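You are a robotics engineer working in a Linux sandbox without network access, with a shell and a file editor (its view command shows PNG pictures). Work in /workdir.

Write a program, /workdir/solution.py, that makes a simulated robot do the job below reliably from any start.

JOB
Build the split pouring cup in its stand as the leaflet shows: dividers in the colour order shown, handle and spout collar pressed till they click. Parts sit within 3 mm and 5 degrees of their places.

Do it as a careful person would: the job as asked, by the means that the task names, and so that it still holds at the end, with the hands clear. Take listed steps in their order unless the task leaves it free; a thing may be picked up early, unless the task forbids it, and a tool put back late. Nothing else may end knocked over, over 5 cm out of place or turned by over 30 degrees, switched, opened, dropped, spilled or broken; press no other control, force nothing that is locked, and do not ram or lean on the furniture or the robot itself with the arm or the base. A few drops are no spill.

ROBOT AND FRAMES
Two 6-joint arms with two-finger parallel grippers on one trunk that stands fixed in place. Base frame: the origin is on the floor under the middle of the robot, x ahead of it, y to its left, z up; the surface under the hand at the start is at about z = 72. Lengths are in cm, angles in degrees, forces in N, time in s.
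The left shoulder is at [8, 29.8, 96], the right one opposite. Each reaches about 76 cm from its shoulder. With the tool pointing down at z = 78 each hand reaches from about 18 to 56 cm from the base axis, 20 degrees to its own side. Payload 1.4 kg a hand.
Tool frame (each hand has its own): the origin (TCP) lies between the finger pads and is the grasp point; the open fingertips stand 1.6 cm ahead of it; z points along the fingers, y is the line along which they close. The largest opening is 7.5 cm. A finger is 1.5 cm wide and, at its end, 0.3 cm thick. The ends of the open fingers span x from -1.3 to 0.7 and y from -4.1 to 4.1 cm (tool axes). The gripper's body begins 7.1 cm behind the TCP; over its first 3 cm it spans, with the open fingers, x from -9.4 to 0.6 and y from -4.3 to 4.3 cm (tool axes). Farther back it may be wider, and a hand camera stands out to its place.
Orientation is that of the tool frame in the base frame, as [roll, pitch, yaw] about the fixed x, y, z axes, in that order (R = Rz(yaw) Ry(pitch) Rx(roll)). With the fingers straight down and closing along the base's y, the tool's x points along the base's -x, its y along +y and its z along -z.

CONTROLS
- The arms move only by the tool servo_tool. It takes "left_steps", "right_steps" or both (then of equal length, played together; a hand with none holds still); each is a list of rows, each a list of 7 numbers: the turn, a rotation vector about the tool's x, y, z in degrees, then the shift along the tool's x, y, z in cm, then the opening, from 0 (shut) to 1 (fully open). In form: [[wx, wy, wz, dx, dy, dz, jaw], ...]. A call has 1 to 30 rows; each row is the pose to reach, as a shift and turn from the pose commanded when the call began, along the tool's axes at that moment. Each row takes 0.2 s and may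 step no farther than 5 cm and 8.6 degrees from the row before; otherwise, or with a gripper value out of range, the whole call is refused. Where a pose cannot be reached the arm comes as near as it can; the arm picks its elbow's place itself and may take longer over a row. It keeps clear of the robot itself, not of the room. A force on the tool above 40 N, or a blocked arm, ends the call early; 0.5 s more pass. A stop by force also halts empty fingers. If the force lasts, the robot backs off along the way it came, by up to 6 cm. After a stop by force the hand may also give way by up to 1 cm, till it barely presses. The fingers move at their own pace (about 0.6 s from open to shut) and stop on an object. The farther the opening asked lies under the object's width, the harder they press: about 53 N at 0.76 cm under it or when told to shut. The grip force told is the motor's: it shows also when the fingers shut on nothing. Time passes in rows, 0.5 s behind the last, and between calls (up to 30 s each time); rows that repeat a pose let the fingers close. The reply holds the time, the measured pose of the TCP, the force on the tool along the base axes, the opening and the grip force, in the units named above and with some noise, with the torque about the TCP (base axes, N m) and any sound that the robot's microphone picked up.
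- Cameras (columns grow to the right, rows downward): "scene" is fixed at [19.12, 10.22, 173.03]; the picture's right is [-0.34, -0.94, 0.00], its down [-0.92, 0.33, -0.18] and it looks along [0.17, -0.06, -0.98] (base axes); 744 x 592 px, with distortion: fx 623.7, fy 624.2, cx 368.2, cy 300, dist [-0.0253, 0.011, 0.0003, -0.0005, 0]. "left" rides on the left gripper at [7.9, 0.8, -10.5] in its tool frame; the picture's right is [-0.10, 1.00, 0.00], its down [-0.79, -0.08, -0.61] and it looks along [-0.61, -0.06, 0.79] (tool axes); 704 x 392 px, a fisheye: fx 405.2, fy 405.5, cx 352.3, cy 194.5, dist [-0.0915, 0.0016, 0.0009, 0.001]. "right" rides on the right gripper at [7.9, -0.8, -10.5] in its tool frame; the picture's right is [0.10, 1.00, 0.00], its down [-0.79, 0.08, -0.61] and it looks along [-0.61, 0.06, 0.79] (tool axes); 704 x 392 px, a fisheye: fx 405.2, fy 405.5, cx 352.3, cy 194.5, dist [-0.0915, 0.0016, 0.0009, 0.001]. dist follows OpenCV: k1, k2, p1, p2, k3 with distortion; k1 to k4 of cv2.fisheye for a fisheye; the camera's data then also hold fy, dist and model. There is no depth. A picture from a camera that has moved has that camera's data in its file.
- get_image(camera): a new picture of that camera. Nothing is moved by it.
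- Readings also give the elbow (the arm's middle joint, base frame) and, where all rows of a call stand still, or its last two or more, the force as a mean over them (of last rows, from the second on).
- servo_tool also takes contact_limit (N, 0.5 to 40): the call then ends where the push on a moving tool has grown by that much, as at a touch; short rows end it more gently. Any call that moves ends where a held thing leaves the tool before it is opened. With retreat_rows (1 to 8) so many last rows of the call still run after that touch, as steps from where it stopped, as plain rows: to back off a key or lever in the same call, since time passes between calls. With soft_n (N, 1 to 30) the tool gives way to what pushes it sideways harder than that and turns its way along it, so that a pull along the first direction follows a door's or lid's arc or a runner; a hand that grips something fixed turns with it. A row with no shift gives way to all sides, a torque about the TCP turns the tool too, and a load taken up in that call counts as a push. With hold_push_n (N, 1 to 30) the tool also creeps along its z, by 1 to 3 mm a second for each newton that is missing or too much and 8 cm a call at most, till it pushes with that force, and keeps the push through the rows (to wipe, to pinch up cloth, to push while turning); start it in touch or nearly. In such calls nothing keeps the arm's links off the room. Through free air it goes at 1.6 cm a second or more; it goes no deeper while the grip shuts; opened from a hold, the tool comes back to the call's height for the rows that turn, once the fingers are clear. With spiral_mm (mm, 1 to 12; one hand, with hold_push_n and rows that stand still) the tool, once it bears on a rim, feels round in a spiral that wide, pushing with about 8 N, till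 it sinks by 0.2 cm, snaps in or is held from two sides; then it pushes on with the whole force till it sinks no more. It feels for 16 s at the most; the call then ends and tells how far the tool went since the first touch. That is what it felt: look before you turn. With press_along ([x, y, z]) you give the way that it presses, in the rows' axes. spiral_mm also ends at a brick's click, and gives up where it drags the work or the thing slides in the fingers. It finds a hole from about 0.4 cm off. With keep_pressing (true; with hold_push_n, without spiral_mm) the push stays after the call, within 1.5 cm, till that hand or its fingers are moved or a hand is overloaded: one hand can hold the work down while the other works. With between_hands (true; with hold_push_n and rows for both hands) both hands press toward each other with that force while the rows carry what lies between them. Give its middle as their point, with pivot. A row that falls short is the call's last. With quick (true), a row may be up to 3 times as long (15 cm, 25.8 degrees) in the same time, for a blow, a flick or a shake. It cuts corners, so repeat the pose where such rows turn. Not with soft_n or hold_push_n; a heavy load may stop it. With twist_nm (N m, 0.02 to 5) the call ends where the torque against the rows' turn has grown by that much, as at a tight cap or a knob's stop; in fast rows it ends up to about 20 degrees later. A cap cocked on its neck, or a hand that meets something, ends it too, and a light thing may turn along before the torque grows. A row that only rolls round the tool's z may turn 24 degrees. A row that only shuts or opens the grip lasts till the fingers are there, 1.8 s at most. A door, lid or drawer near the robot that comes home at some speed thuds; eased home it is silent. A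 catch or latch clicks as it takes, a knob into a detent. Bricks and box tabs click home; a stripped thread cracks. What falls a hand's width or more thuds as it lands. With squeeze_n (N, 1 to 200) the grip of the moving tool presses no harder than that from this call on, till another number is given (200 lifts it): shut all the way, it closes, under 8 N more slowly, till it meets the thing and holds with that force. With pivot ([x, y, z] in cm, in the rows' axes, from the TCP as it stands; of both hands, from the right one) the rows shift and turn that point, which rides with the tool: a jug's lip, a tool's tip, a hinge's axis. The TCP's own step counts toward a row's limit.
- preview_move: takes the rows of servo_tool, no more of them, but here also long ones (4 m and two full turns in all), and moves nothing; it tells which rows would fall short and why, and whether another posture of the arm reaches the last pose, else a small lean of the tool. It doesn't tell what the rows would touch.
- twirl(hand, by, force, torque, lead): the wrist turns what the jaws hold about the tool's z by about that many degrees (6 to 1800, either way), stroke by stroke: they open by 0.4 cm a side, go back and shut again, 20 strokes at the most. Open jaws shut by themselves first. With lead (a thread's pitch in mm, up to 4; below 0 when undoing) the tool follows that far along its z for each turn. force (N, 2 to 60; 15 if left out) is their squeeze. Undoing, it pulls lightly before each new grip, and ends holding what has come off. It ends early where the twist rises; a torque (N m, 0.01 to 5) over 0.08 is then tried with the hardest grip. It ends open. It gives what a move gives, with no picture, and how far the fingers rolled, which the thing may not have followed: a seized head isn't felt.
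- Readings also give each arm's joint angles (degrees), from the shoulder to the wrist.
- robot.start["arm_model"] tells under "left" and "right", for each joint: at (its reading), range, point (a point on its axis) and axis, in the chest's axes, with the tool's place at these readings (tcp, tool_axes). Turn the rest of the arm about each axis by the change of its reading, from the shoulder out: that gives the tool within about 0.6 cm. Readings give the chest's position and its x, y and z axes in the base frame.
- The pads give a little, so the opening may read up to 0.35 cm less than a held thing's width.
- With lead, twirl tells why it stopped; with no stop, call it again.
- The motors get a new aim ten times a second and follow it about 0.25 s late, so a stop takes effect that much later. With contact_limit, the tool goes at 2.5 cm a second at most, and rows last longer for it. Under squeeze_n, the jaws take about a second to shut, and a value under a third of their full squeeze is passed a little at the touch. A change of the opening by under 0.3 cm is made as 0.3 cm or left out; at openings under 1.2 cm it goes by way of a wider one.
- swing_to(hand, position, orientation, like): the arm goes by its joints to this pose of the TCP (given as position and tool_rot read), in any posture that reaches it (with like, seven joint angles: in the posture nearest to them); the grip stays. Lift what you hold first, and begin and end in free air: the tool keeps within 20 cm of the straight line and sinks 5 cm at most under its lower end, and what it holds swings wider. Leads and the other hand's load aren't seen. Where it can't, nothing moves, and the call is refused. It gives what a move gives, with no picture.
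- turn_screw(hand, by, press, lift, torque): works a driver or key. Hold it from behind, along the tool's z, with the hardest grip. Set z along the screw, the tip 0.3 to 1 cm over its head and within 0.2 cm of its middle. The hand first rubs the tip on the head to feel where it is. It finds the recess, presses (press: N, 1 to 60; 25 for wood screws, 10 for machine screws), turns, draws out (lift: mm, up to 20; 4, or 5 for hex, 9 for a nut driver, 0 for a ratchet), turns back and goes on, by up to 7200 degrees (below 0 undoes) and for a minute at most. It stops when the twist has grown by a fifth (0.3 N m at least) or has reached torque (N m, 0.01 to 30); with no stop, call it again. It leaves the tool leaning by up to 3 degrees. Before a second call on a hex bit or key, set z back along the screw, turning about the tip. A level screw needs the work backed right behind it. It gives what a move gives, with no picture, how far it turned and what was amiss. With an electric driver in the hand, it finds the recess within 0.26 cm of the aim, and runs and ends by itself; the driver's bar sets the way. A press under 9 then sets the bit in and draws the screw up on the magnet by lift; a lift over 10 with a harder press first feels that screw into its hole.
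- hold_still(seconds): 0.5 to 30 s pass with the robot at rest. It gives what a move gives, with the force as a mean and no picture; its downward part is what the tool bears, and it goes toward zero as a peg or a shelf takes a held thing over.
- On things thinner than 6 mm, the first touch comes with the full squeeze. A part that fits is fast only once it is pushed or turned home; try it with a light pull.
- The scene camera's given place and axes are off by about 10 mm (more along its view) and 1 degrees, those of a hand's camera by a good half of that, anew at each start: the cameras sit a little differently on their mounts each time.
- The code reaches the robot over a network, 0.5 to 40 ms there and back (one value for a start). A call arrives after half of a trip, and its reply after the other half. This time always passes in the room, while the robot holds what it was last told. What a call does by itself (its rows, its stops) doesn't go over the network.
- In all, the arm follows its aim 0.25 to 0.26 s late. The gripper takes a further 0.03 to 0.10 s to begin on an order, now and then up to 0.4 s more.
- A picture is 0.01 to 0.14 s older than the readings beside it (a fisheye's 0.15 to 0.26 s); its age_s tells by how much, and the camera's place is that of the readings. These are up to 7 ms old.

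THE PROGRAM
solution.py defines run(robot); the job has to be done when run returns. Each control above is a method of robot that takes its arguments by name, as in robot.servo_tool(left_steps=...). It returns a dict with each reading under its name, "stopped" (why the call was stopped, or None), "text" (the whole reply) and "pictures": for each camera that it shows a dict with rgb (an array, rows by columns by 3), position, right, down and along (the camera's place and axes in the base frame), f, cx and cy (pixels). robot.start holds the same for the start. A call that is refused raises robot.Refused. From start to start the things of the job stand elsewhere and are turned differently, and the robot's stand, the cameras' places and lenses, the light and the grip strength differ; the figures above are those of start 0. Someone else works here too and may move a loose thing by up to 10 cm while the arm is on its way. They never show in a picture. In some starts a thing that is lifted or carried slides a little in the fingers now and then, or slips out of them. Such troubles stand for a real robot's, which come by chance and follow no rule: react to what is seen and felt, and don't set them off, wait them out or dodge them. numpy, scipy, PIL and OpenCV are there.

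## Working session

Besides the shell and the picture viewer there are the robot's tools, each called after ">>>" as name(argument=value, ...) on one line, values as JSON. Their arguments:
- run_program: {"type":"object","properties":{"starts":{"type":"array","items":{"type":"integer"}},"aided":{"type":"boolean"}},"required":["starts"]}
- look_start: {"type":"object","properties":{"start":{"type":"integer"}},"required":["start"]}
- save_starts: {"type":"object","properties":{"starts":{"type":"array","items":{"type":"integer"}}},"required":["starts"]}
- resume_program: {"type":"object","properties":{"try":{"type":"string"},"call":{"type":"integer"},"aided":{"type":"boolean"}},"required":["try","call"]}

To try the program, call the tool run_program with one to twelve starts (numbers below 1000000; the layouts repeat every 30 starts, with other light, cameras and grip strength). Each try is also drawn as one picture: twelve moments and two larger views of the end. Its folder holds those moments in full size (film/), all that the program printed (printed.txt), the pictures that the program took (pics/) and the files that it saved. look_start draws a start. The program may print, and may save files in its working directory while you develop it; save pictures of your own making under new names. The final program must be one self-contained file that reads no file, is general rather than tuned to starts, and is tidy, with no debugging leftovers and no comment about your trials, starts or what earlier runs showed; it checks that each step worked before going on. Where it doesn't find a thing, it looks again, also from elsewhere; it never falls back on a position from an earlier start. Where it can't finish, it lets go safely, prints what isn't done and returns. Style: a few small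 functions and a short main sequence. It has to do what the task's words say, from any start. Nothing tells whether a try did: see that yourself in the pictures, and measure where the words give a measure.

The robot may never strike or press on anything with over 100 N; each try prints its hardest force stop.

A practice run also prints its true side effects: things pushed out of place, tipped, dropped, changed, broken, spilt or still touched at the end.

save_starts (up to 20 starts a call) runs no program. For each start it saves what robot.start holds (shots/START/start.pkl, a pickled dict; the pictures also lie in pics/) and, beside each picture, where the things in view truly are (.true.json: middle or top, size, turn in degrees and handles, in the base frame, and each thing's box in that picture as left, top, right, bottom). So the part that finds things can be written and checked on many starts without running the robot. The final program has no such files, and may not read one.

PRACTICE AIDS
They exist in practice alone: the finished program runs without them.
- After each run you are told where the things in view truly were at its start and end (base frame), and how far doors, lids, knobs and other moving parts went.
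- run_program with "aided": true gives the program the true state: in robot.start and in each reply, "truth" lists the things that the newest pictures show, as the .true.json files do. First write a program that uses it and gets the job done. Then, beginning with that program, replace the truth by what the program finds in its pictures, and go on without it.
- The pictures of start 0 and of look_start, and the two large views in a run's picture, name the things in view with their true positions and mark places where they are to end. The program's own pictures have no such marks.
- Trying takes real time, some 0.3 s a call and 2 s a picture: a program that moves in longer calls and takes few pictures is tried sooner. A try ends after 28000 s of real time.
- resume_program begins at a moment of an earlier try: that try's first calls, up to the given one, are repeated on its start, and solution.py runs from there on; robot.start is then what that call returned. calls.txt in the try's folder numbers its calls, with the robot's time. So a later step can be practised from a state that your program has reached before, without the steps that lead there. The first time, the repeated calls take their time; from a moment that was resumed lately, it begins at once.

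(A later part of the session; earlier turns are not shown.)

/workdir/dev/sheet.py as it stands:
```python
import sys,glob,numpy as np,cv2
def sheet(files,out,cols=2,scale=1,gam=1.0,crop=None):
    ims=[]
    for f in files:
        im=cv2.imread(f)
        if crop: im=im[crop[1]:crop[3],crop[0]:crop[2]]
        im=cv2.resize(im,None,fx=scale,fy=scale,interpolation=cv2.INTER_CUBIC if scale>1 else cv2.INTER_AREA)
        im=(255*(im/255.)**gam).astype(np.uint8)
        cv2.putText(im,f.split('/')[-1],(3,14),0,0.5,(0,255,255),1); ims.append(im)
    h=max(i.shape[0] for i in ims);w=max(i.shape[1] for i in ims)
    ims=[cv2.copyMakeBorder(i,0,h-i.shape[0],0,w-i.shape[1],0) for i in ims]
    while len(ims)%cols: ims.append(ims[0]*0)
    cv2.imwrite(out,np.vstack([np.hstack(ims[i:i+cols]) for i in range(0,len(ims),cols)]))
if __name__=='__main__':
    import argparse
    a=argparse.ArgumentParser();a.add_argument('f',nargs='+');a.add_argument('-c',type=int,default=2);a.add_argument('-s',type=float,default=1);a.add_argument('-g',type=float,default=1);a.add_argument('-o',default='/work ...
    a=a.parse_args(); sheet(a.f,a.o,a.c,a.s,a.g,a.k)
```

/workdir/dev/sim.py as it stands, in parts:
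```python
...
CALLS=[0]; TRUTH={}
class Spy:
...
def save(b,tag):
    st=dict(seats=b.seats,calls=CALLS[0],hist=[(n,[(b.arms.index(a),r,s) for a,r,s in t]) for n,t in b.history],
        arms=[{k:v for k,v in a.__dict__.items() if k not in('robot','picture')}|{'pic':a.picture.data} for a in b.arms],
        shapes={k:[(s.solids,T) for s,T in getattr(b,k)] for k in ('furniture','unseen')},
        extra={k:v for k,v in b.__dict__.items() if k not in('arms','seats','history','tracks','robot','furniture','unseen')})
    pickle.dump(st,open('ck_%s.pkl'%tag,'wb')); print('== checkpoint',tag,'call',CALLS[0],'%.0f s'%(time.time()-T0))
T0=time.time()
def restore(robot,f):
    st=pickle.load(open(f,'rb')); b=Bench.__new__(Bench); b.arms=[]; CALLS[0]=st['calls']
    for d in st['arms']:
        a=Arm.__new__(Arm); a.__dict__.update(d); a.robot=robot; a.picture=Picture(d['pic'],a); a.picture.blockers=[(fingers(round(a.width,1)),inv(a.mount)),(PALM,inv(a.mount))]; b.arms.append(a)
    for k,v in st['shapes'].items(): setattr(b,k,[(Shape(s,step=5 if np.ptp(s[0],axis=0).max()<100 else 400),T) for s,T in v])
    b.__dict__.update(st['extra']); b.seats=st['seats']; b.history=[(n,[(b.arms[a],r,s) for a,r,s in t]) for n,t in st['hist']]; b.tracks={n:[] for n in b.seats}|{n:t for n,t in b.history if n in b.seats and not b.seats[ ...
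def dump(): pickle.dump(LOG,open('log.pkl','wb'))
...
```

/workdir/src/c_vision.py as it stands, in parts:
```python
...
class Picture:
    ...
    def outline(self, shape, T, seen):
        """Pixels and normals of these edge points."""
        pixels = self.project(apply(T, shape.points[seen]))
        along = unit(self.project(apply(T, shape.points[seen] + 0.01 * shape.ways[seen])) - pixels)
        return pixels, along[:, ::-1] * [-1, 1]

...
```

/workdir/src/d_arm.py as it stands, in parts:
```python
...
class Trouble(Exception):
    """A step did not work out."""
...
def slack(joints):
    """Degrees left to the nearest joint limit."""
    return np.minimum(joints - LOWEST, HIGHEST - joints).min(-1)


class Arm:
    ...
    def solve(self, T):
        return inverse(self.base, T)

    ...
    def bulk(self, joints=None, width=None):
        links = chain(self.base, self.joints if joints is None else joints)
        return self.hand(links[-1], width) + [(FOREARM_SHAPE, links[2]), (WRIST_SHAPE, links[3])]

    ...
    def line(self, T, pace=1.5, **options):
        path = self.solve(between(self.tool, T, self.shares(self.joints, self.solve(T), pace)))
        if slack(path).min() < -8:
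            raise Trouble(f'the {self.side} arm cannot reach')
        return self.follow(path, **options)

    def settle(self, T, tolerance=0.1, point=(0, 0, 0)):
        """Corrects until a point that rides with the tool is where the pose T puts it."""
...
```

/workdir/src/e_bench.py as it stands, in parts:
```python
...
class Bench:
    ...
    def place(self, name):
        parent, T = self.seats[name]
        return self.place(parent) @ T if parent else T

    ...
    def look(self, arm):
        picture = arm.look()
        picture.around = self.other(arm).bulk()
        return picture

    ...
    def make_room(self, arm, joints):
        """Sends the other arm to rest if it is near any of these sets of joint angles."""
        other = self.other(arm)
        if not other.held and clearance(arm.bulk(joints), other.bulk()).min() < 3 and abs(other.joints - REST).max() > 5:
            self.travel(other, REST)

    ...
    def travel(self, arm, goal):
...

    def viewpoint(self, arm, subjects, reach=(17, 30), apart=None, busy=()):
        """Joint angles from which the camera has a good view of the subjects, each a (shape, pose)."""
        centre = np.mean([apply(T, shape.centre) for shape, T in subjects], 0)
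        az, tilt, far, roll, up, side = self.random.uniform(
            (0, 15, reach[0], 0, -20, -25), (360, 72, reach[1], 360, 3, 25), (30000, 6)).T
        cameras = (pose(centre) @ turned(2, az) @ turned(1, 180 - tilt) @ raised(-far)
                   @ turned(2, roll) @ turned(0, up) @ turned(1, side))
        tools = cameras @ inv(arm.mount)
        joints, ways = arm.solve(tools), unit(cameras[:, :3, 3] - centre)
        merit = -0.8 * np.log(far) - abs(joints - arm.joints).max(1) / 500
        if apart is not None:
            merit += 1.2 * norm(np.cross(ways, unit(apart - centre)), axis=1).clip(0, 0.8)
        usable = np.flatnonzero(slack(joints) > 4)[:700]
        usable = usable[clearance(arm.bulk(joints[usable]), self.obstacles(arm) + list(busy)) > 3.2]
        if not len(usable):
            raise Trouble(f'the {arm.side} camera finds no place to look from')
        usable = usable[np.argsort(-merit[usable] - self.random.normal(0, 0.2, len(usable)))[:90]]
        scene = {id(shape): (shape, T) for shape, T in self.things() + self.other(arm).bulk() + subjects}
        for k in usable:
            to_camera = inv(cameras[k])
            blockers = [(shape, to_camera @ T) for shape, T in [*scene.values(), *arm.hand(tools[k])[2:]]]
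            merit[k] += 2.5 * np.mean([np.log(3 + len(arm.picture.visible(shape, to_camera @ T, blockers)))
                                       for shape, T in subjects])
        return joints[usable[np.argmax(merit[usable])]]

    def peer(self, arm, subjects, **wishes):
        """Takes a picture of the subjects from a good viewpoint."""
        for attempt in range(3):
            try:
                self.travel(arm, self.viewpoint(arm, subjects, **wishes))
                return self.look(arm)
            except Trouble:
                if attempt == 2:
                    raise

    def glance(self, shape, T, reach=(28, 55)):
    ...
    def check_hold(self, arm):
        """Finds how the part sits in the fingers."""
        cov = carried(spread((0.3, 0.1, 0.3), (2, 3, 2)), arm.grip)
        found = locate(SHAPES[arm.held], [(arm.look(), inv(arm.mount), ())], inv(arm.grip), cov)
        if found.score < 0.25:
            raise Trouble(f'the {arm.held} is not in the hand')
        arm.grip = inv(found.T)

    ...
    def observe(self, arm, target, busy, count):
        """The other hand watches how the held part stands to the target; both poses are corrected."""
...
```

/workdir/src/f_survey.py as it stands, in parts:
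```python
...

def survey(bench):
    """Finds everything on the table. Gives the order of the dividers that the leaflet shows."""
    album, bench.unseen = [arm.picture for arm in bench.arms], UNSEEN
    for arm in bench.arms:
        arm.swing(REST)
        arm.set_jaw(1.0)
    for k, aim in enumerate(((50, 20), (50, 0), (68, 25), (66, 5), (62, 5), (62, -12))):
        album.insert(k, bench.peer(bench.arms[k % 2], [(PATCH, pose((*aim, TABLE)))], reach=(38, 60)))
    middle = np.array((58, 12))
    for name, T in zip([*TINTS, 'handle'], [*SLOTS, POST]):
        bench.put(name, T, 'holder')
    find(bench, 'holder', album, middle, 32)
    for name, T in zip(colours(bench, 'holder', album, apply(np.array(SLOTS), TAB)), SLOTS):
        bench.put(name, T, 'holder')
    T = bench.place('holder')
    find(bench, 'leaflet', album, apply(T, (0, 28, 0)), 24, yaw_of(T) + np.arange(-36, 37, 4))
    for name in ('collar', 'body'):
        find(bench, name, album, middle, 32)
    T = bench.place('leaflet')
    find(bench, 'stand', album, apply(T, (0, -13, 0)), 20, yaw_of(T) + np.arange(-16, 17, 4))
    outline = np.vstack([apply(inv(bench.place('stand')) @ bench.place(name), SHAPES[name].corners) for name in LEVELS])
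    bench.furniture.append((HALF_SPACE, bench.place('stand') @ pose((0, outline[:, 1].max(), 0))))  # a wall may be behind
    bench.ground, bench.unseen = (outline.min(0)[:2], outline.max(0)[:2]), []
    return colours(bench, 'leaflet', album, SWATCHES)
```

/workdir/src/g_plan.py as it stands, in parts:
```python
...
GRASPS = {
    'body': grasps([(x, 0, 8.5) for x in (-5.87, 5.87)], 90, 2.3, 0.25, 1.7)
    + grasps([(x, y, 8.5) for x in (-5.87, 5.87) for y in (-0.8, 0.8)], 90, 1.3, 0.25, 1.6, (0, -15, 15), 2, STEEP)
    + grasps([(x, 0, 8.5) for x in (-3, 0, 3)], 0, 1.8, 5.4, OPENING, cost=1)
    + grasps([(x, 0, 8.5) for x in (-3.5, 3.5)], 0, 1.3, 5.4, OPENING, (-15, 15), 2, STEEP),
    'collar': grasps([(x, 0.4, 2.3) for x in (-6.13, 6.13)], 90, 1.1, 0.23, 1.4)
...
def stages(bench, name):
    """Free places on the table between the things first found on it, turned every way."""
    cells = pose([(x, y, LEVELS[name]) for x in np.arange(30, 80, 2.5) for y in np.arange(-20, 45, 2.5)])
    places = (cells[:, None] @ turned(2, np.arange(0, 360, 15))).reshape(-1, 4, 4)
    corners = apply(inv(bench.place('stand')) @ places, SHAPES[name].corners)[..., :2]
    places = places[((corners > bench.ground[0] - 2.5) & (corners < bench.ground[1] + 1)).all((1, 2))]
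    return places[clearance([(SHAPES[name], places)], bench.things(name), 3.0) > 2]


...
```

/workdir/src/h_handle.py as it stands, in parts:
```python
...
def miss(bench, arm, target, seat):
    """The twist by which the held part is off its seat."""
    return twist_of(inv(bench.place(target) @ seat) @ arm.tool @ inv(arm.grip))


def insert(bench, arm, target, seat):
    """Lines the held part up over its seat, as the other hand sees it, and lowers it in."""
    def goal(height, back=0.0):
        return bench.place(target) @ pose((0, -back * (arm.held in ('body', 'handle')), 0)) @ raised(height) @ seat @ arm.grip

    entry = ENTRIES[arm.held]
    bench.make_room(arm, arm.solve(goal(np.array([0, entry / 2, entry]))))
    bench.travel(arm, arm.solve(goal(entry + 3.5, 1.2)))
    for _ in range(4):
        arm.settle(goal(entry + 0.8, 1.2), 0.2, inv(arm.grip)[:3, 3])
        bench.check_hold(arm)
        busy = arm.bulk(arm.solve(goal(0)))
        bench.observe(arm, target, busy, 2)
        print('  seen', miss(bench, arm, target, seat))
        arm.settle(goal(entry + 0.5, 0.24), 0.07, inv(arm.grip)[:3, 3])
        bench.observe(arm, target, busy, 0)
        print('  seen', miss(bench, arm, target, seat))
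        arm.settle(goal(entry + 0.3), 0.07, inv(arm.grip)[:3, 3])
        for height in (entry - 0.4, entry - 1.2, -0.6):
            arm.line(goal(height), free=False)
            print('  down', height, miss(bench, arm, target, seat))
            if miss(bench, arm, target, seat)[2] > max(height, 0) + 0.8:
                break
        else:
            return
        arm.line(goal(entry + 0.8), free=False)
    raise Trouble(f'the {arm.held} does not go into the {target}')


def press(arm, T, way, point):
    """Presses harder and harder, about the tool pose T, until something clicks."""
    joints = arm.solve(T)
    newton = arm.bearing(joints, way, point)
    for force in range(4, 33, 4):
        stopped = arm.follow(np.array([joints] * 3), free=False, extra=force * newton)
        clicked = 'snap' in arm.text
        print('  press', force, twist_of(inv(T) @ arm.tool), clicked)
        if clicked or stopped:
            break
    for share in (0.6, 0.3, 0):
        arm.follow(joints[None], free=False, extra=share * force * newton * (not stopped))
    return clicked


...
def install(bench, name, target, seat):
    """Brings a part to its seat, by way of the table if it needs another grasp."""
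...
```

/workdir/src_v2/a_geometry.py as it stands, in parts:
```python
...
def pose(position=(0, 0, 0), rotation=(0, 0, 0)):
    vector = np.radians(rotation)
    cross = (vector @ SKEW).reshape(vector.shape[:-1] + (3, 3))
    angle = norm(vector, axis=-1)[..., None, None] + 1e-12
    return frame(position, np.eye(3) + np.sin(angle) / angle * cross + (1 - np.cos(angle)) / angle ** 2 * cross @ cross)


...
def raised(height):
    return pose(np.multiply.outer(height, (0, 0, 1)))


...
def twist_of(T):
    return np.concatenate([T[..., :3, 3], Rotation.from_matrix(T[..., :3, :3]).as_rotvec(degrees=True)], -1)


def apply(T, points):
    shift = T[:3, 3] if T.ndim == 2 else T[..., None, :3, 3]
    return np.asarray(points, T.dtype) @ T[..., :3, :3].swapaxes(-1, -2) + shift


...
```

```bash
cd /workdir; grep -v "^   f" runs/023_start3/printed.txt | cut -c1-170 | sed -n '22,200p'; grep -A40 "checkpoint collar" runs/023_start3/printed.txt | head -24; cd runs/023_start3; python3 ../../dev/sheet.py f10[4-9]_*.jpg f11[0-6]_*.jpg -c 4 -s 0.7
```

```text
leaflet 4 0.66 [0.53 0.57 0.51 0.47 0.57] 0.885947685688734
leaflet 5 0.64 [1.47 1.55 1.48 1.45 1.52] 2.770890031941235
== checkpoint body call 18 90 s
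plan body left [   5.87   -0.39    7.89 -106.65  106.65   34.65] False
  seen [-0.61 -1.86  1.64 -0.93  0.47  0.8 ]
  seen [-0.04 -0.01  1.97 -0.09  0.04 -0.35]
  down 1.0499999999999998 [ 0.06  0.02  0.98  0.   -0.17 -0.03]
  down 0.25 [-0.03  0.05  0.21  0.12  0.14  0.11]
  down -0.6 [ 0.01  0.07 -0.08  0.12  0.15  0.11]
  result body True [-0.23  0.12  0.01  0.04  0.21 -0.31]
== checkpoint blue call 67 179 s
plan blue left [  -0.     -0.39    9.79 -106.65  106.65   34.65] False
  seen [-0.64 -1.08  8.61 -1.48  0.49  1.06]
  seen [-0.01  0.    8.65 -0.05  0.16  0.33]
  down 7.68 [-0.01  0.15  8.03  0.15  0.04 -0.13]
  down 6.88 [-0.01  0.08  7.02  0.05  0.14  0.13]
  down -0.6 [ 0.03  0.04 -0.06  0.25  0.01 -0.43]
  result blue True [ 0.02  0.33 -0.03  0.21 -0.7   0.05]
== checkpoint yellow call 110 253 s
plan yellow left [  -0.     -0.39    9.79 -106.65  106.65   34.65] False
  seen [-0.45 -0.28  8.5  -0.22  0.23  1.21]
  seen [-0.2   0.    8.66 -0.03  0.11  0.28]
  down 7.68 [-0.   -0.13  7.27 -0.23 -0.13 -0.  ]
  down 6.88 [ 0.07 -0.11  6.6  -0.23 -0.05 -0.04]
  down -0.6 [ 0.02 -0.   -0.09  0.07 -0.05  0.06]
  result yellow True [-0.14 -0.3  -0.12 -2.15 -0.32  2.14]
== checkpoint purple call 166 349 s
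plan purple left [  -0.     -0.39    9.79 -106.65  106.65   34.65] False
  seen [-0.59 -0.83  8.74 -0.97  0.62  0.37]
  seen [-0.13 -0.2   8.58 -0.09  0.08  0.09]
  down 7.68 [0.02 0.07 7.62 0.1  0.   0.03]
  down 6.88 [0.05 0.02 6.96 0.   0.01 0.03]
  down -0.6 [ 0.03  0.04  0.04  0.1  -0.09 -0.13]
  result purple True [-0.01 -0.34 -0.01 -0.21 -0.29 -0.11]
== checkpoint teal call 218 448 s
plan teal left [  -0.     -0.39    9.79 -106.65  106.65   34.65] False
  seen [-0.5  -0.19  8.33 -0.01  0.65  2.17]
  seen [ 0.06 -0.12  8.36 -0.29 -0.02  0.11]
  down 7.68 [ 0.07  0.01  7.9  -0.09  0.03 -0.13]
  down 6.88 [ 0.02 -0.09  7.06 -0.19 -0.11  0.15]
  down -0.6 [ 0.11 -0.01 -0.02 -0.09 -0.02  0.11]
  result teal True [-0.05  0.04 -0.09 -0.44 -0.01  0.44]
== checkpoint red call 272 530 s
plan red left [  -0.     -0.34    9.81 -109.16  109.16   31.3 ] False
  seen [-0.2  -0.78  8.59 -0.88  0.07  0.19]
  seen [-0.08 -0.09  8.52  0.01  0.09 -0.04]
  down 7.68 [-0.02 -0.05  7.84 -0.1   0.02  0.01]
  down 6.88 [-0.02 -0.    7.24  0.1   0.02  0.01]
  down -0.6 [ 0.08 -0.04  0.02  0.1  -0.06  0.05]
  result red True [-0.07  0.07 -0.08  0.36  0.43  0.14]
== checkpoint handle call 316 596 s
plan handle left [  -0.     -2.03    3.92 -118.71  118.71   16.68] False
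  seen [-0.11 -1.66  3.17 -0.87  0.38 -0.05]
  seen [-0.03 -0.24  2.82  0.11 -0.05  0.  ]
  down 2.0 [ 0.03 -0.09  2.11 -0.19 -0.03 -0.  ]
  down 1.2 [-0.   -0.1   1.44 -0.19 -0.13  0.08]
  down -0.6 [ 0.04 -0.02  0.08 -0.09 -0.13 -0.02]
  press 4 [ 0.05  0.   -0.12  0.04  0.09 -0.01] False
  press 8 [ 0.09 -0.04  0.05  0.1   0.39 -0.1 ] False
  press 12 [ 0.08 -0.05  0.08  0.23  0.4  -0.01] False
   <363> heard: snap
  press 16 [ 0.18 -0.09  0.29  0.23  0.5  -0.  ] True
  result handle True [ 0.1  -0.1   0.03 -0.35 -0.43  0.62]
== checkpoint collar call 371 672 s
plan collar left [ -6.13   0.42   2.88 123.13 123.13  -8.61] [ 30.  -17.5  72.    0.    0.  -60. ]
plan collar right [   6.13    0.33    2.9  -120.95  120.95   12.71] False
there is no clear way for the left arm
plan collar right [   6.13    0.33    2.9  -120.95  120.95   12.71] False
  seen [-0.12  0.16  1.61  0.97  0.93  0.22]
  seen [-0.08 -0.04  1.19 -0.34  0.09  0.04]
  down 0.4 [-0.22  0.04  0.84  0.18  0.45  0.16]
  down -0.3999999999999999 [-0.23  0.11  0.79  0.19  0.44 -0.04]
  down -0.6 [-0.21  0.15  0.79  0.18  0.44 -0.04]
  press 4 [-0.21  0.18 -0.67 -0.37 -0.18 -0.04] False
  press 8 [-0.24  0.14 -0.57 -0.42 -0.18  0.15] False
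  press 12 [-0.18  0.11 -0.52 -0.44 -0.18  0.05] False
  press 16 [-0.13  0.1  -0.47 -0.47 -0.18 -0.04] False
  press 20 [-0.1   0.01 -0.35 -0.24 -0.17  0.06] False
  press 24 [ 0.02 -0.11 -0.2   0.09  0.05 -0.12] False
  press 28 [ 0.09 -0.25  0.22  0.86  0.29 -0.18] False
  press 32 [ 0.24 -0.31  0.22  0.71  0.18 -0.38] False
total 902 s, 466 calls
Traceback (most recent call last):
  File "<string>", line 53, in run
  File "/workdir/src/h_handle.py", line 160, in run
    install(bench, 'collar', 'body', COLLAR_SEAT)
    ~~~~~~~^^^^^^^^^^^^^^^^^^^^^^^^^^^^^^^^^^^^^^
  File "<string>", line 50, in install
  File "/workdir/src/h_handle.py", line 148, in install
    return assemble(bench, arm, grasp, target, seat)
  File "/workdir/src/h_handle.py", line 130, in assemble
    found = bench.measure(bench.other(arm), name, target, seat, spread(0.3, 2), 1)
  File "/workdir/src/e_bench.py", line 210, in measure
    raise Trouble(f'the {name} is not to be seen at the {target}')
<run_path>.Trouble: the collar is not to be seen at the body
== checkpoint collar call 371 672 s
   f096 <374> l collar 314 0.51 [ 0.11  0.93 -0.41  0.02 -0.36  0.82]
plan collar left [ -6.13   0.42   2.88 123.13 123.13  -8.61] [ 30.  -17.5  72.    0.    0.  -60. ]
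   f097 <377> l collar 316 0.53 [-0.5  -0.25  0.09  0.08 -0.14 -0.25]
   f098 <383> l collar 320 0.61 [-0.01 -0.08 -0.01 -0.18 -0.01  0.14]
   f099 <387> l collar 253 0.49 [-0.01  0.01  0.01  0.1  -0.02  0.02]
   f100 <395> r collar 210 0.35 [-0.42  0.07  0.26 -3.12 -0.97 -0.57]
plan collar right [   6.13    0.33    2.9  -120.95  120.95   12.71] False
there is no clear way for the left arm
   f101 <399> r collar 210 0.42 [ 0.03  0.01 -0.04 -3.19  1.04 -0.97]
plan collar right [   6.13    0.33    2.9  -120.95  120.95   12.71] False
   f102 <407> r collar 257 0.50 [ 0.22 -0.21  0.2  -4.26  0.06  0.32]
   f103 <416> r collar 217 0.50 [ 0.   -0.1   0.11 -3.07 -0.37 -0.37]
   f104 <420> r collar 221 0.50 [ 0.    0.08 -0.09  0.26  0.87  0.73]
   f105 <422> l body 142 0.73 [ 0.71  0.27  0.07  0.14 -0.47 -0.16]
   f106 <422> l collar 192 0.51 [-0.04 -0.08  0.12  0.61  0.03 -0.54]
   f107 <424> l body 126 0.57 [-0.28 -0.15  0.08 -0.35 -0.44  0.24]
   f108 <424> l collar 239 0.49 [-0.09 -0.06 -0.08  0.53  0.02 -0.3 ]
  seen [-0.12  0.16  1.61  0.97  0.93  0.22]
   f109 <434> l body 93 0.57 [ 0.37 -0.    0.07  0.07 -0.5  -0.1 ]
   f110 <434> l collar 229 0.47 [-0.08 -0.05 -0.   -0.35 -0.05  0.2 ]
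  seen [-0.08 -0.04  1.19 -0.34  0.09  0.04]
  down 0.4 [-0.22  0.04  0.84  0.18  0.45  0.16]
  down -0.3999999999999999 [-0.23  0.11  0.79  0.19  0.44 -0.04]
```

View /workdir/v/a.png

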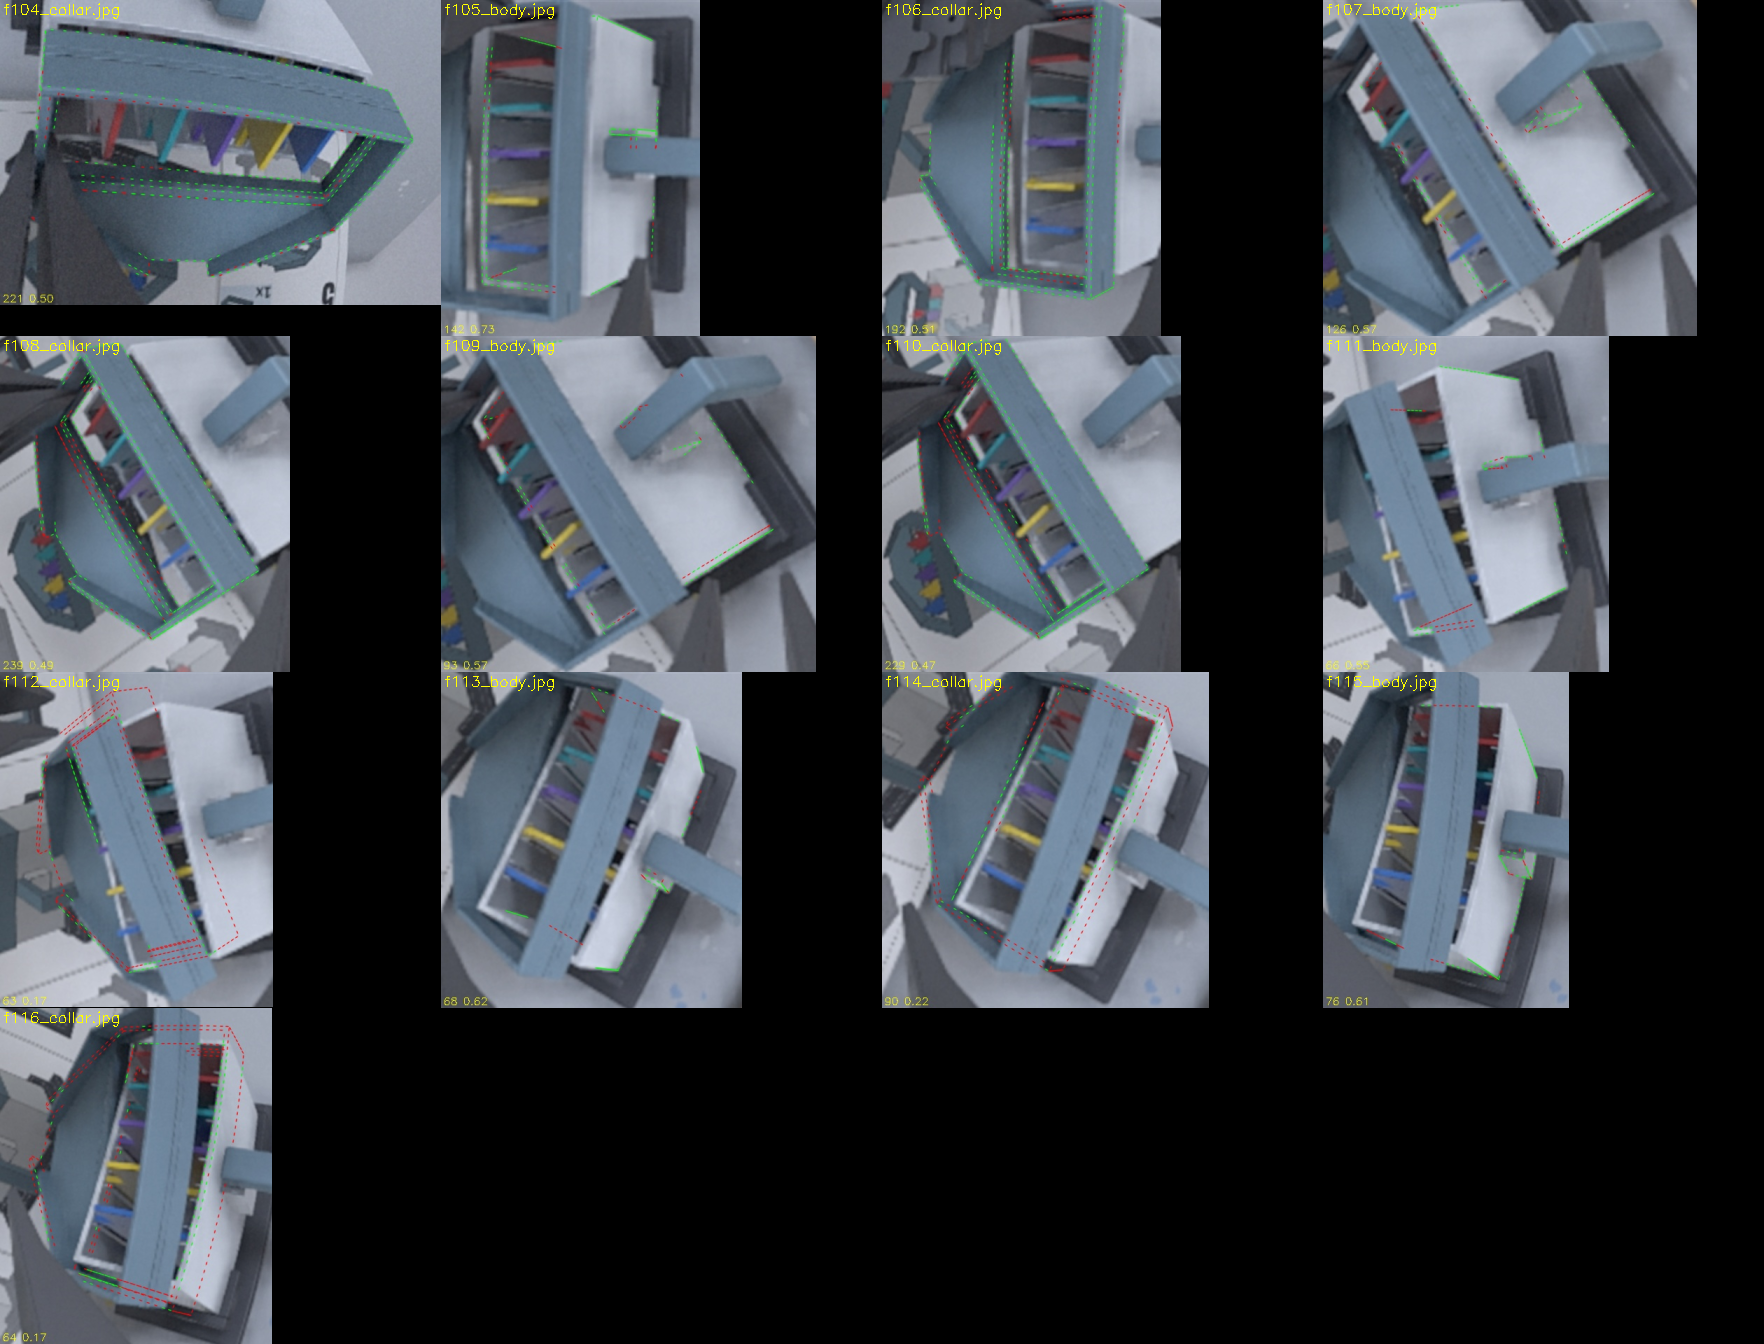

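```bash
cd /workdir && python3 - <<'E'
def sub(f,a,b):
    s=open(f).read(); assert a in s,(f,a); open(f,'w').write(s.replace(a,b,1))
f='/workdir/src/f_survey.py'
sub(f,'''    outline = np.vstack([apply(inv(bench.place('stand')) @ bench.place(name), SHAPES[name].corners) for name in LEVELS])
    bench.furniture.append((HALF_SPACE, bench.place('stand') @ pose((0, outline[:, 1].max(), 0))))  # a wall may be behind
    bench.ground, bench.unseen = (outline.min(0)[:2], outline.max(0)[:2]), []
''','''    mark_out(bench)
''')
sub(f,'''def survey(bench):''','''def mark_out(bench):
    """Notes the part of the table that lies between the things, and keeps clear of all behind the leaflet."""
    stand = bench.place('stand')
    corners = {name: apply(inv(stand) @ bench.place(name), SHAPES[name].corners)[:, :2] for name in LEVELS}
    bench.furniture.append((HALF_SPACE, stand @ pose((0, corners.pop('leaflet')[:, 1].max(), 0))))
    corners = np.vstack(list(corners.values()))
    bench.ground, bench.unseen = (corners.min(0) - 2.5, corners.max(0) + (-2, 1)), []


def survey(bench):''')
sub('/workdir/src/g_plan.py',"(corners > bench.ground[0] - 2.5) & (corners < bench.ground[1] + 1)","(corners > bench.ground[0]) & (corners < bench.ground[1])")
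f='/workdir/src/e_bench.py'
sub(f,'''    def peer(self, arm, subjects, **wishes):
        """Takes a picture of the subjects from a good viewpoint."""
        for attempt in range(3):
            try:
                self.travel(arm, self.viewpoint(arm, subjects, **wishes))
                return self.look(arm)
            except Trouble:
                if attempt == 2:
                    raise
''','''    def peer(self, arm, subjects, reach=(17, 30), **wishes):
        """Takes a picture of the subjects from a good viewpoint."""
        for farther in (0, 6, 12, 20):
            try:
                self.travel(arm, self.viewpoint(arm, subjects, (reach[0] + farther / 2, reach[1] + farther), **wishes))
                return self.look(arm)
            except Trouble:
                continue
        raise Trouble(f'the {arm.side} camera finds no place to look from')
''')
sub(f,"def viewpoint(self, arm, subjects, reach=(17, 30), apart=None, busy=()):","def viewpoint(self, arm, subjects, reach, apart=None, busy=()):")
sub(f,"raise Trouble(f'the {arm.side} camera finds no place to look from')\n        usable","raise Trouble('there is no room for the camera')\n        usable")
f='/workdir/src/h_handle.py'
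s=open(f).read(); i=s.index('def insert(');j=s.index('def press(')
s=s[:i]+'''def hook(arm, home):
    """Offsets from the collar's seat that hang one corner over the rim, draw it against the walls and level it."""
    def offsets(corner):
        tilt = np.array((-6.5 * corner[1], 3 * corner[0], 0))
        return np.array([pose(corner * (6 + out, 2.7 + out, 0) + (0, 0, height), share * tilt) @ pose(-corner * (6, 2.7, 0))
                         for out, height, share in ((0.5, 1.3, 1), (0.5, 0.35, 1), (-0.3, 0.35, 1), (-0.3, 0.2, 0.5),
                                                    (-0.25, 0.1, 0), (0, -0.6, 0))])

    ways = [offsets(np.array((-1 if arm.grip[0, 3] > 0 else 1, side, 0))) for side in (-1, 1)]
    return max(ways, key=lambda way: min(slack(arm.solve(home @ way @ arm.grip)).min(), 4))


def insert(bench, arm, target, seat):
    """Lines the held part up over its seat, as the other hand sees it, and lowers it in."""
    def goal(height, back=0.0):
        return bench.place(target) @ pose((0, -back * (arm.held in ('body', 'handle')), 0)) @ raised(height) @ seat @ arm.grip

    entry = ENTRIES[arm.held]
    bench.make_room(arm, arm.solve(goal(np.array([0, entry / 2, entry]))))
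    bench.travel(arm, arm.solve(goal(entry + 3.5, 1.2)))
    for _ in range(4):
        arm.settle(goal(entry + 0.8 + (arm.held == 'collar'), 1.2), 0.2, inv(arm.grip)[:3, 3])
        bench.check_hold(arm)
        busy = arm.bulk(arm.solve(goal(0)))
        bench.observe(arm, target, busy, 2)
        print('  seen', miss(bench, arm, target, seat))
        if arm.held == 'collar':
            way = hook(arm, bench.place(target) @ seat)
        else:
            arm.settle(goal(entry + 0.5, 0.24), 0.07, inv(arm.grip)[:3, 3])
            bench.observe(arm, target, busy, 0)
            print('  seen', miss(bench, arm, target, seat))
            way = raised(np.array((entry + 0.3, entry - 0.4, entry - 1.2, -0.6)))
        home = bench.place(target) @ seat
        arm.settle(home @ way[0] @ arm.grip, 0.07, inv(arm.grip)[:3, 3])
        for offset in way[1:]:
            arm.line(home @ offset @ arm.grip, free=False)
            print('  down', twist_of(offset), miss(bench, arm, target, seat))
            if miss(bench, arm, target, seat)[2] > max(offset[2, 3], 0) + 0.8:
                break
        if miss(bench, arm, target, seat)[2] < 0.45:
            return
        arm.line(goal(entry + 0.8), free=False)
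    raise Trouble(f'the {arm.held} does not go into the {target}')


'''+s[j:]
open(f,'w').write(s)
E
cat >> dev/sim.py <<'E'
_assemble=assemble
def assemble(b,arm,g,*a):
    b.last=(b.arms.index(arm),GRASPS[arm.held].index(g)); save(b,arm.held+'_picked'); return _assemble(b,arm,g,*a)
def resume(f,body):
    def run(robot):
        try: body(restore(Spy(robot),'/workdir/runs/'+f))
        finally: dump(); print('total %.0f s, %d calls'%(time.time()-T0,CALLS[0]))
    return run
E
cat > solution.py <<'E'
exec(open('/workdir/dev/sim.py').read())
def go(b):
    b.furniture.pop(); mark_out(b); print(b.ground)
    install(b,'collar','body',COLLAR_SEAT)
run=resume('023_start3/ck_collar.pkl',go)
E
```

```text
(no output)
```

>>> resume_program(try="023_start3", call=371)

```text
start 3: the program ran to its end; ended at 683 s after 93 calls; force stops 0; side effects: none; picture: runs/024_start3/film.png
truly, at the start (base frame, cm): split cup body middle [64.2, 9.3, 76.2], turned -125.0 degrees; blue divider middle [45.5, 7.3, 77.5], turned -134.0 degrees; yellow divider middle [40.4, 2.2, 77.5], turned -134.0 degrees; purple divider middle [37.9, -0.4, 77.5], turned -134.0 degrees; teal divider middle [48.0, 9.9, 77.5], turned -134.0 degrees; red divider middle [42.9, 4.7, 77.5], turned -134.0 degrees; cup handle middle [34.7, -3.8, 78.1], turned -134.0 degrees; spout collar middle [56.3, 19.7, 73.4], turned 60.0 degrees; divider holder middle [41.1, 2.9, 76.1], turned -134.0 degrees; cup stand middle [49.1, -8.1, 74.1], turned -135.0 degrees; split cup leaflet middle [60.3, -24.6, 85.3], turned -133.0 degrees; yellow painting t-shirt middle [18.6, -40.6, 72.2], its own corners (two of the hem, then the upper outer ends) [[23.3, -68.7, 72.2], [46.8, -45.2,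 72.2], [28.4, -14.6, 72.3], [-7.3, -50.3, 72.3]], the middle of its top edge [4.3, -26.2, 72.2], 100% lying open
truly, at the end (base frame, cm): split cup body middle [48.8, -7.7, 77.4], turned -135.0 degrees; blue divider middle [51.9, -5.4, 78.5], turned -135.0 degrees; yellow divider middle [50.6, -6.8, 78.5], turned -135.0 degrees; purple divider middle [49.2, -8.2, 78.5], turned -135.0 degrees; teal divider middle [47.9, -9.5, 78.5], turned -135.0 degrees; red divider middle [46.6, -10.8, 78.5], turned -135.0 degrees; cup handle middle [45.4, -4.4, 77.8], turned -135.0 degrees; spout collar middle [50.3, -9.3, 82.4], turned -135.0 degrees; cup stand middle [49.1, -8.1, 74.1], turned -135.0 degrees; divider holder middle [41.0, 2.9, 76.1], turned -135.0 degrees; split cup leaflet middle [60.3, -24.6, 85.3], turned -133.0 degrees; yellow painting t-shirt middle [18.6, -40.6, 72.2], its own corners (two of the hem, then the upper outer ends) [[23.3, -68.7, 72.2], [46.8, -45.2, 72.2], [28.4, -14.6, 72.3], [-7.3, -50.3, 72.3]], the middle of its top edge [4.3, -26.2, 72.2], 100% lying open
plan collar left [   6.13    0.11    2.93 -111.63  111.63   27.83] False
   f005 <403> l collar 252 0.49 [ 0.16  0.1  -0.2  -0.27 -0.51 -0.53]
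   f006 <411> l collar 211 0.47 [ 0.04 -0.1  -0.13 -0.77 -0.28 -0.2 ]
== checkpoint collar_picked call 411 560 s
   f007 <416> l collar 195 0.44 [ 0.   -0.02  0.02 -0.09 -0.11 -0.09]
   f008 <418> r body 144 0.69 [-0.05 -0.39 -0.04 -0.28  0.44  0.43]
   f009 <418> r collar 142 0.55 [-0.25 -0.12 -0.38 -0.11  0.12 -0.13]
   f010 <420> r body 119 0.58 [-0.05  0.15 -0.05 -0.14  0.36  0.03]
   f011 <420> r collar 179 0.46 [-0.23 -0.22 -0.41 -0.49  0.57  0.04]
  seen [-0.21 -0.07  2.1  -0.41 -0.13 -0.1 ]
  down [-0.52 -0.54  0.97  6.5  -3.    0.  ] [-0.45 -0.11  1.58  7.47 -3.15 -0.19]
  down [ 0.28  0.26  0.97  6.5  -3.    0.  ] [ 0.15  0.05  0.92  6.08 -3.01  0.1 ]
  down [ 0.3   0.29  0.51  3.25 -1.5   0.  ] [ 0.23  0.11  0.86  3.27 -1.66 -0.04]
  down [0.25 0.25 0.1  0.   0.   0.  ] [ 0.24  0.15  0.86  0.29 -0.28  0.  ]
  down [ 0.   0.  -0.6  0.   0.   0. ] [-0.05  0.16  0.81  0.49 -0.28  0.3 ]
   f012 <437> l collar 190 0.42 [ 0.02 -0.01 -0.03  0.17 -0.31  0.05]
   f013 <439> r body 138 0.69 [-0.11 -0.05 -0.61 -0.59 -0.    0.66]
   f014 <439> r collar 184 0.53 [ 0.07 -0.18  0.03  0.42  0.37 -0.55]
   f015 <441> r body 70 0.84 [-0.08 -0.09  0.09 -0.48  0.07 -0.28]
   f016 <441> r collar 56 0.58 [-0.13 -0.01 -0.04  0.41 -0.29 -0.48]
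  seen [-0.2  -0.1   2.6   0.51 -0.14  0.03]
  down [-0.52 -0.54  0.97  6.5  -3.    0.  ] [-0.55 -0.32  1.33  6.99 -2.94 -0.26]
  down [ 0.28  0.26  0.97  6.5  -3.    0.  ] [ 0.08 -0.01  0.85  6.11 -2.85  0.16]
  down [ 0.3   0.29  0.51  3.25 -1.5   0.  ] [ 0.23  0.06  0.52  3.1  -1.32  0.01]
  down [0.25 0.25 0.1  0.   0.   0.  ] [ 0.19  0.05  0.19 -0.29 -0.1  -0.07]
  down [ 0.   0.  -0.6  0.   0.   0. ] [-0.08  0.08  0.24  0.51 -0.04  0.08]
  press 4 [ 0.07 -0.17 -0.05  0.19 -0.11  0.09] False
  press 8 [ 0.2  -0.01  0.11  0.08  0.59  0.1 ] False
  press 12 [ 0.26 -0.12  0.16  0.07  0.59  0.1 ] False
  press 16 [ 0.56 -0.12  0.21  0.17  0.69  0.1 ] False
  press 20 [ 0.7  -0.21  0.4   0.2   1.19  0.19] False
  press 24 [ 0.85 -0.25  0.44  0.3   1.49  0.2 ] False
  press 28 [ 1.04 -0.32  0.57  0.44  1.7   0.28] False
  press 32 [ 1.32 -0.38  0.83  0.53  2.1   0.29] False
   f017 <464> r body 56 0.48 [ 0.74 -1.03 -0.77 -0.36 -0.62  0.35]
   f018 <464> r collar 175 0.48 [-1.07  0.54  0.51  0.14  0.63  0.4 ]
  result collar False [-0.91  0.51  0.56 -0.23  0.26  0.21]
total 656 s, 464 calls
```

```bash
cd /workdir; head -30 runs/024_start3/printed.txt | cut -c1-150; ls runs/024_start3/film | head -20; cd runs/024_start3; python3 ../../dev/sheet.py f00[7-9]_*.jpg f01[0-8]_*.jpg -c 4 -s 0.7
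```

```text
(array([-34.54, -21.03]), array([8.33, 5.26]))
== checkpoint collar call 371 503 s
   f000 <374> l collar 328 0.51 [ 0.17  1.   -0.39  0.05 -0.24  0.89]
plan collar left [  6.13   0.53   2.92 118.71 118.71 -16.68] [ 57.5  15.   72.    0.    0.  165. ]
   f001 <377> l collar 336 0.55 [-0.28 -0.09 -0.18  0.19 -0.07 -0.2 ]
   f002 <386> l collar 287 0.55 [ 0.01 -0.08 -0.03  0.43  0.05 -0.05]
   f003 <389> l collar 283 0.55 [-0.01 -0.   -0.01  0.05  0.11 -0.09]
   f004 <398> l collar 217 0.38 [-0.04 -0.19  0.09 -0.18  0.05  0.69]
plan collar left [   6.13    0.11    2.93 -111.63  111.63   27.83] False
   f005 <403> l collar 252 0.49 [ 0.16  0.1  -0.2  -0.27 -0.51 -0.53]
   f006 <411> l collar 211 0.47 [ 0.04 -0.1  -0.13 -0.77 -0.28 -0.2 ]
== checkpoint collar_picked call 411 560 s
   f007 <416> l collar 195 0.44 [ 0.   -0.02  0.02 -0.09 -0.11 -0.09]
   f008 <418> r body 144 0.69 [-0.05 -0.39 -0.04 -0.28  0.44  0.43]
   f009 <418> r collar 142 0.55 [-0.25 -0.12 -0.38 -0.11  0.12 -0.13]
   f010 <420> r body 119 0.58 [-0.05  0.15 -0.05 -0.14  0.36  0.03]
   f011 <420> r collar 179 0.46 [-0.23 -0.22 -0.41 -0.49  0.57  0.04]
  seen [-0.21 -0.07  2.1  -0.41 -0.13 -0.1 ]
  down [-0.52 -0.54  0.97  6.5  -3.    0.  ] [-0.45 -0.11  1.58  7.47 -3.15 -0.19]
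  down [ 0.28  0.26  0.97  6.5  -3.    0.  ] [ 0.15  0.05  0.92  6.08 -3.01  0.1 ]
  down [ 0.3   0.29  0.51  3.25 -1.5   0.  ] [ 0.23  0.11  0.86  3.27 -1.66 -0.04]
  down [0.25 0.25 0.1  0.   0.   0.  ] [ 0.24  0.15  0.86  0.29 -0.28  0.  ]
  down [ 0.   0.  -0.6  0.   0.   0. ] [-0.05  0.16  0.81  0.49 -0.28  0.3 ]
   f012 <437> l collar 190 0.42 [ 0.02 -0.01 -0.03  0.17 -0.31  0.05]
   f013 <439> r body 138 0.69 [-0.11 -0.05 -0.61 -0.59 -0.    0.66]
   f014 <439> r collar 184 0.53 [ 0.07 -0.18  0.03  0.42  0.37 -0.55]
   f015 <441> r body 70 0.84 [-0.08 -0.09  0.09 -0.48  0.07 -0.28]
   f016 <441> r collar 56 0.58 [-0.13 -0.01 -0.04  0.41 -0.29 -0.48]
  seen [-0.2  -0.1   2.6   0.51 -0.14  0.03]
  down [-0.52 -0.54  0.97  6.5  -3.    0.  ] [-0.55 -0.32  1.33  6.99 -2.94 -0.26]
00_0s.png
01_26s.png
02_88s.png
03_115s.png
04_144s.png
05_179s.png
06_236s.png
07_295s.png
08_371s.png
09_459s.png
10_569s.png
11_683s.png
```

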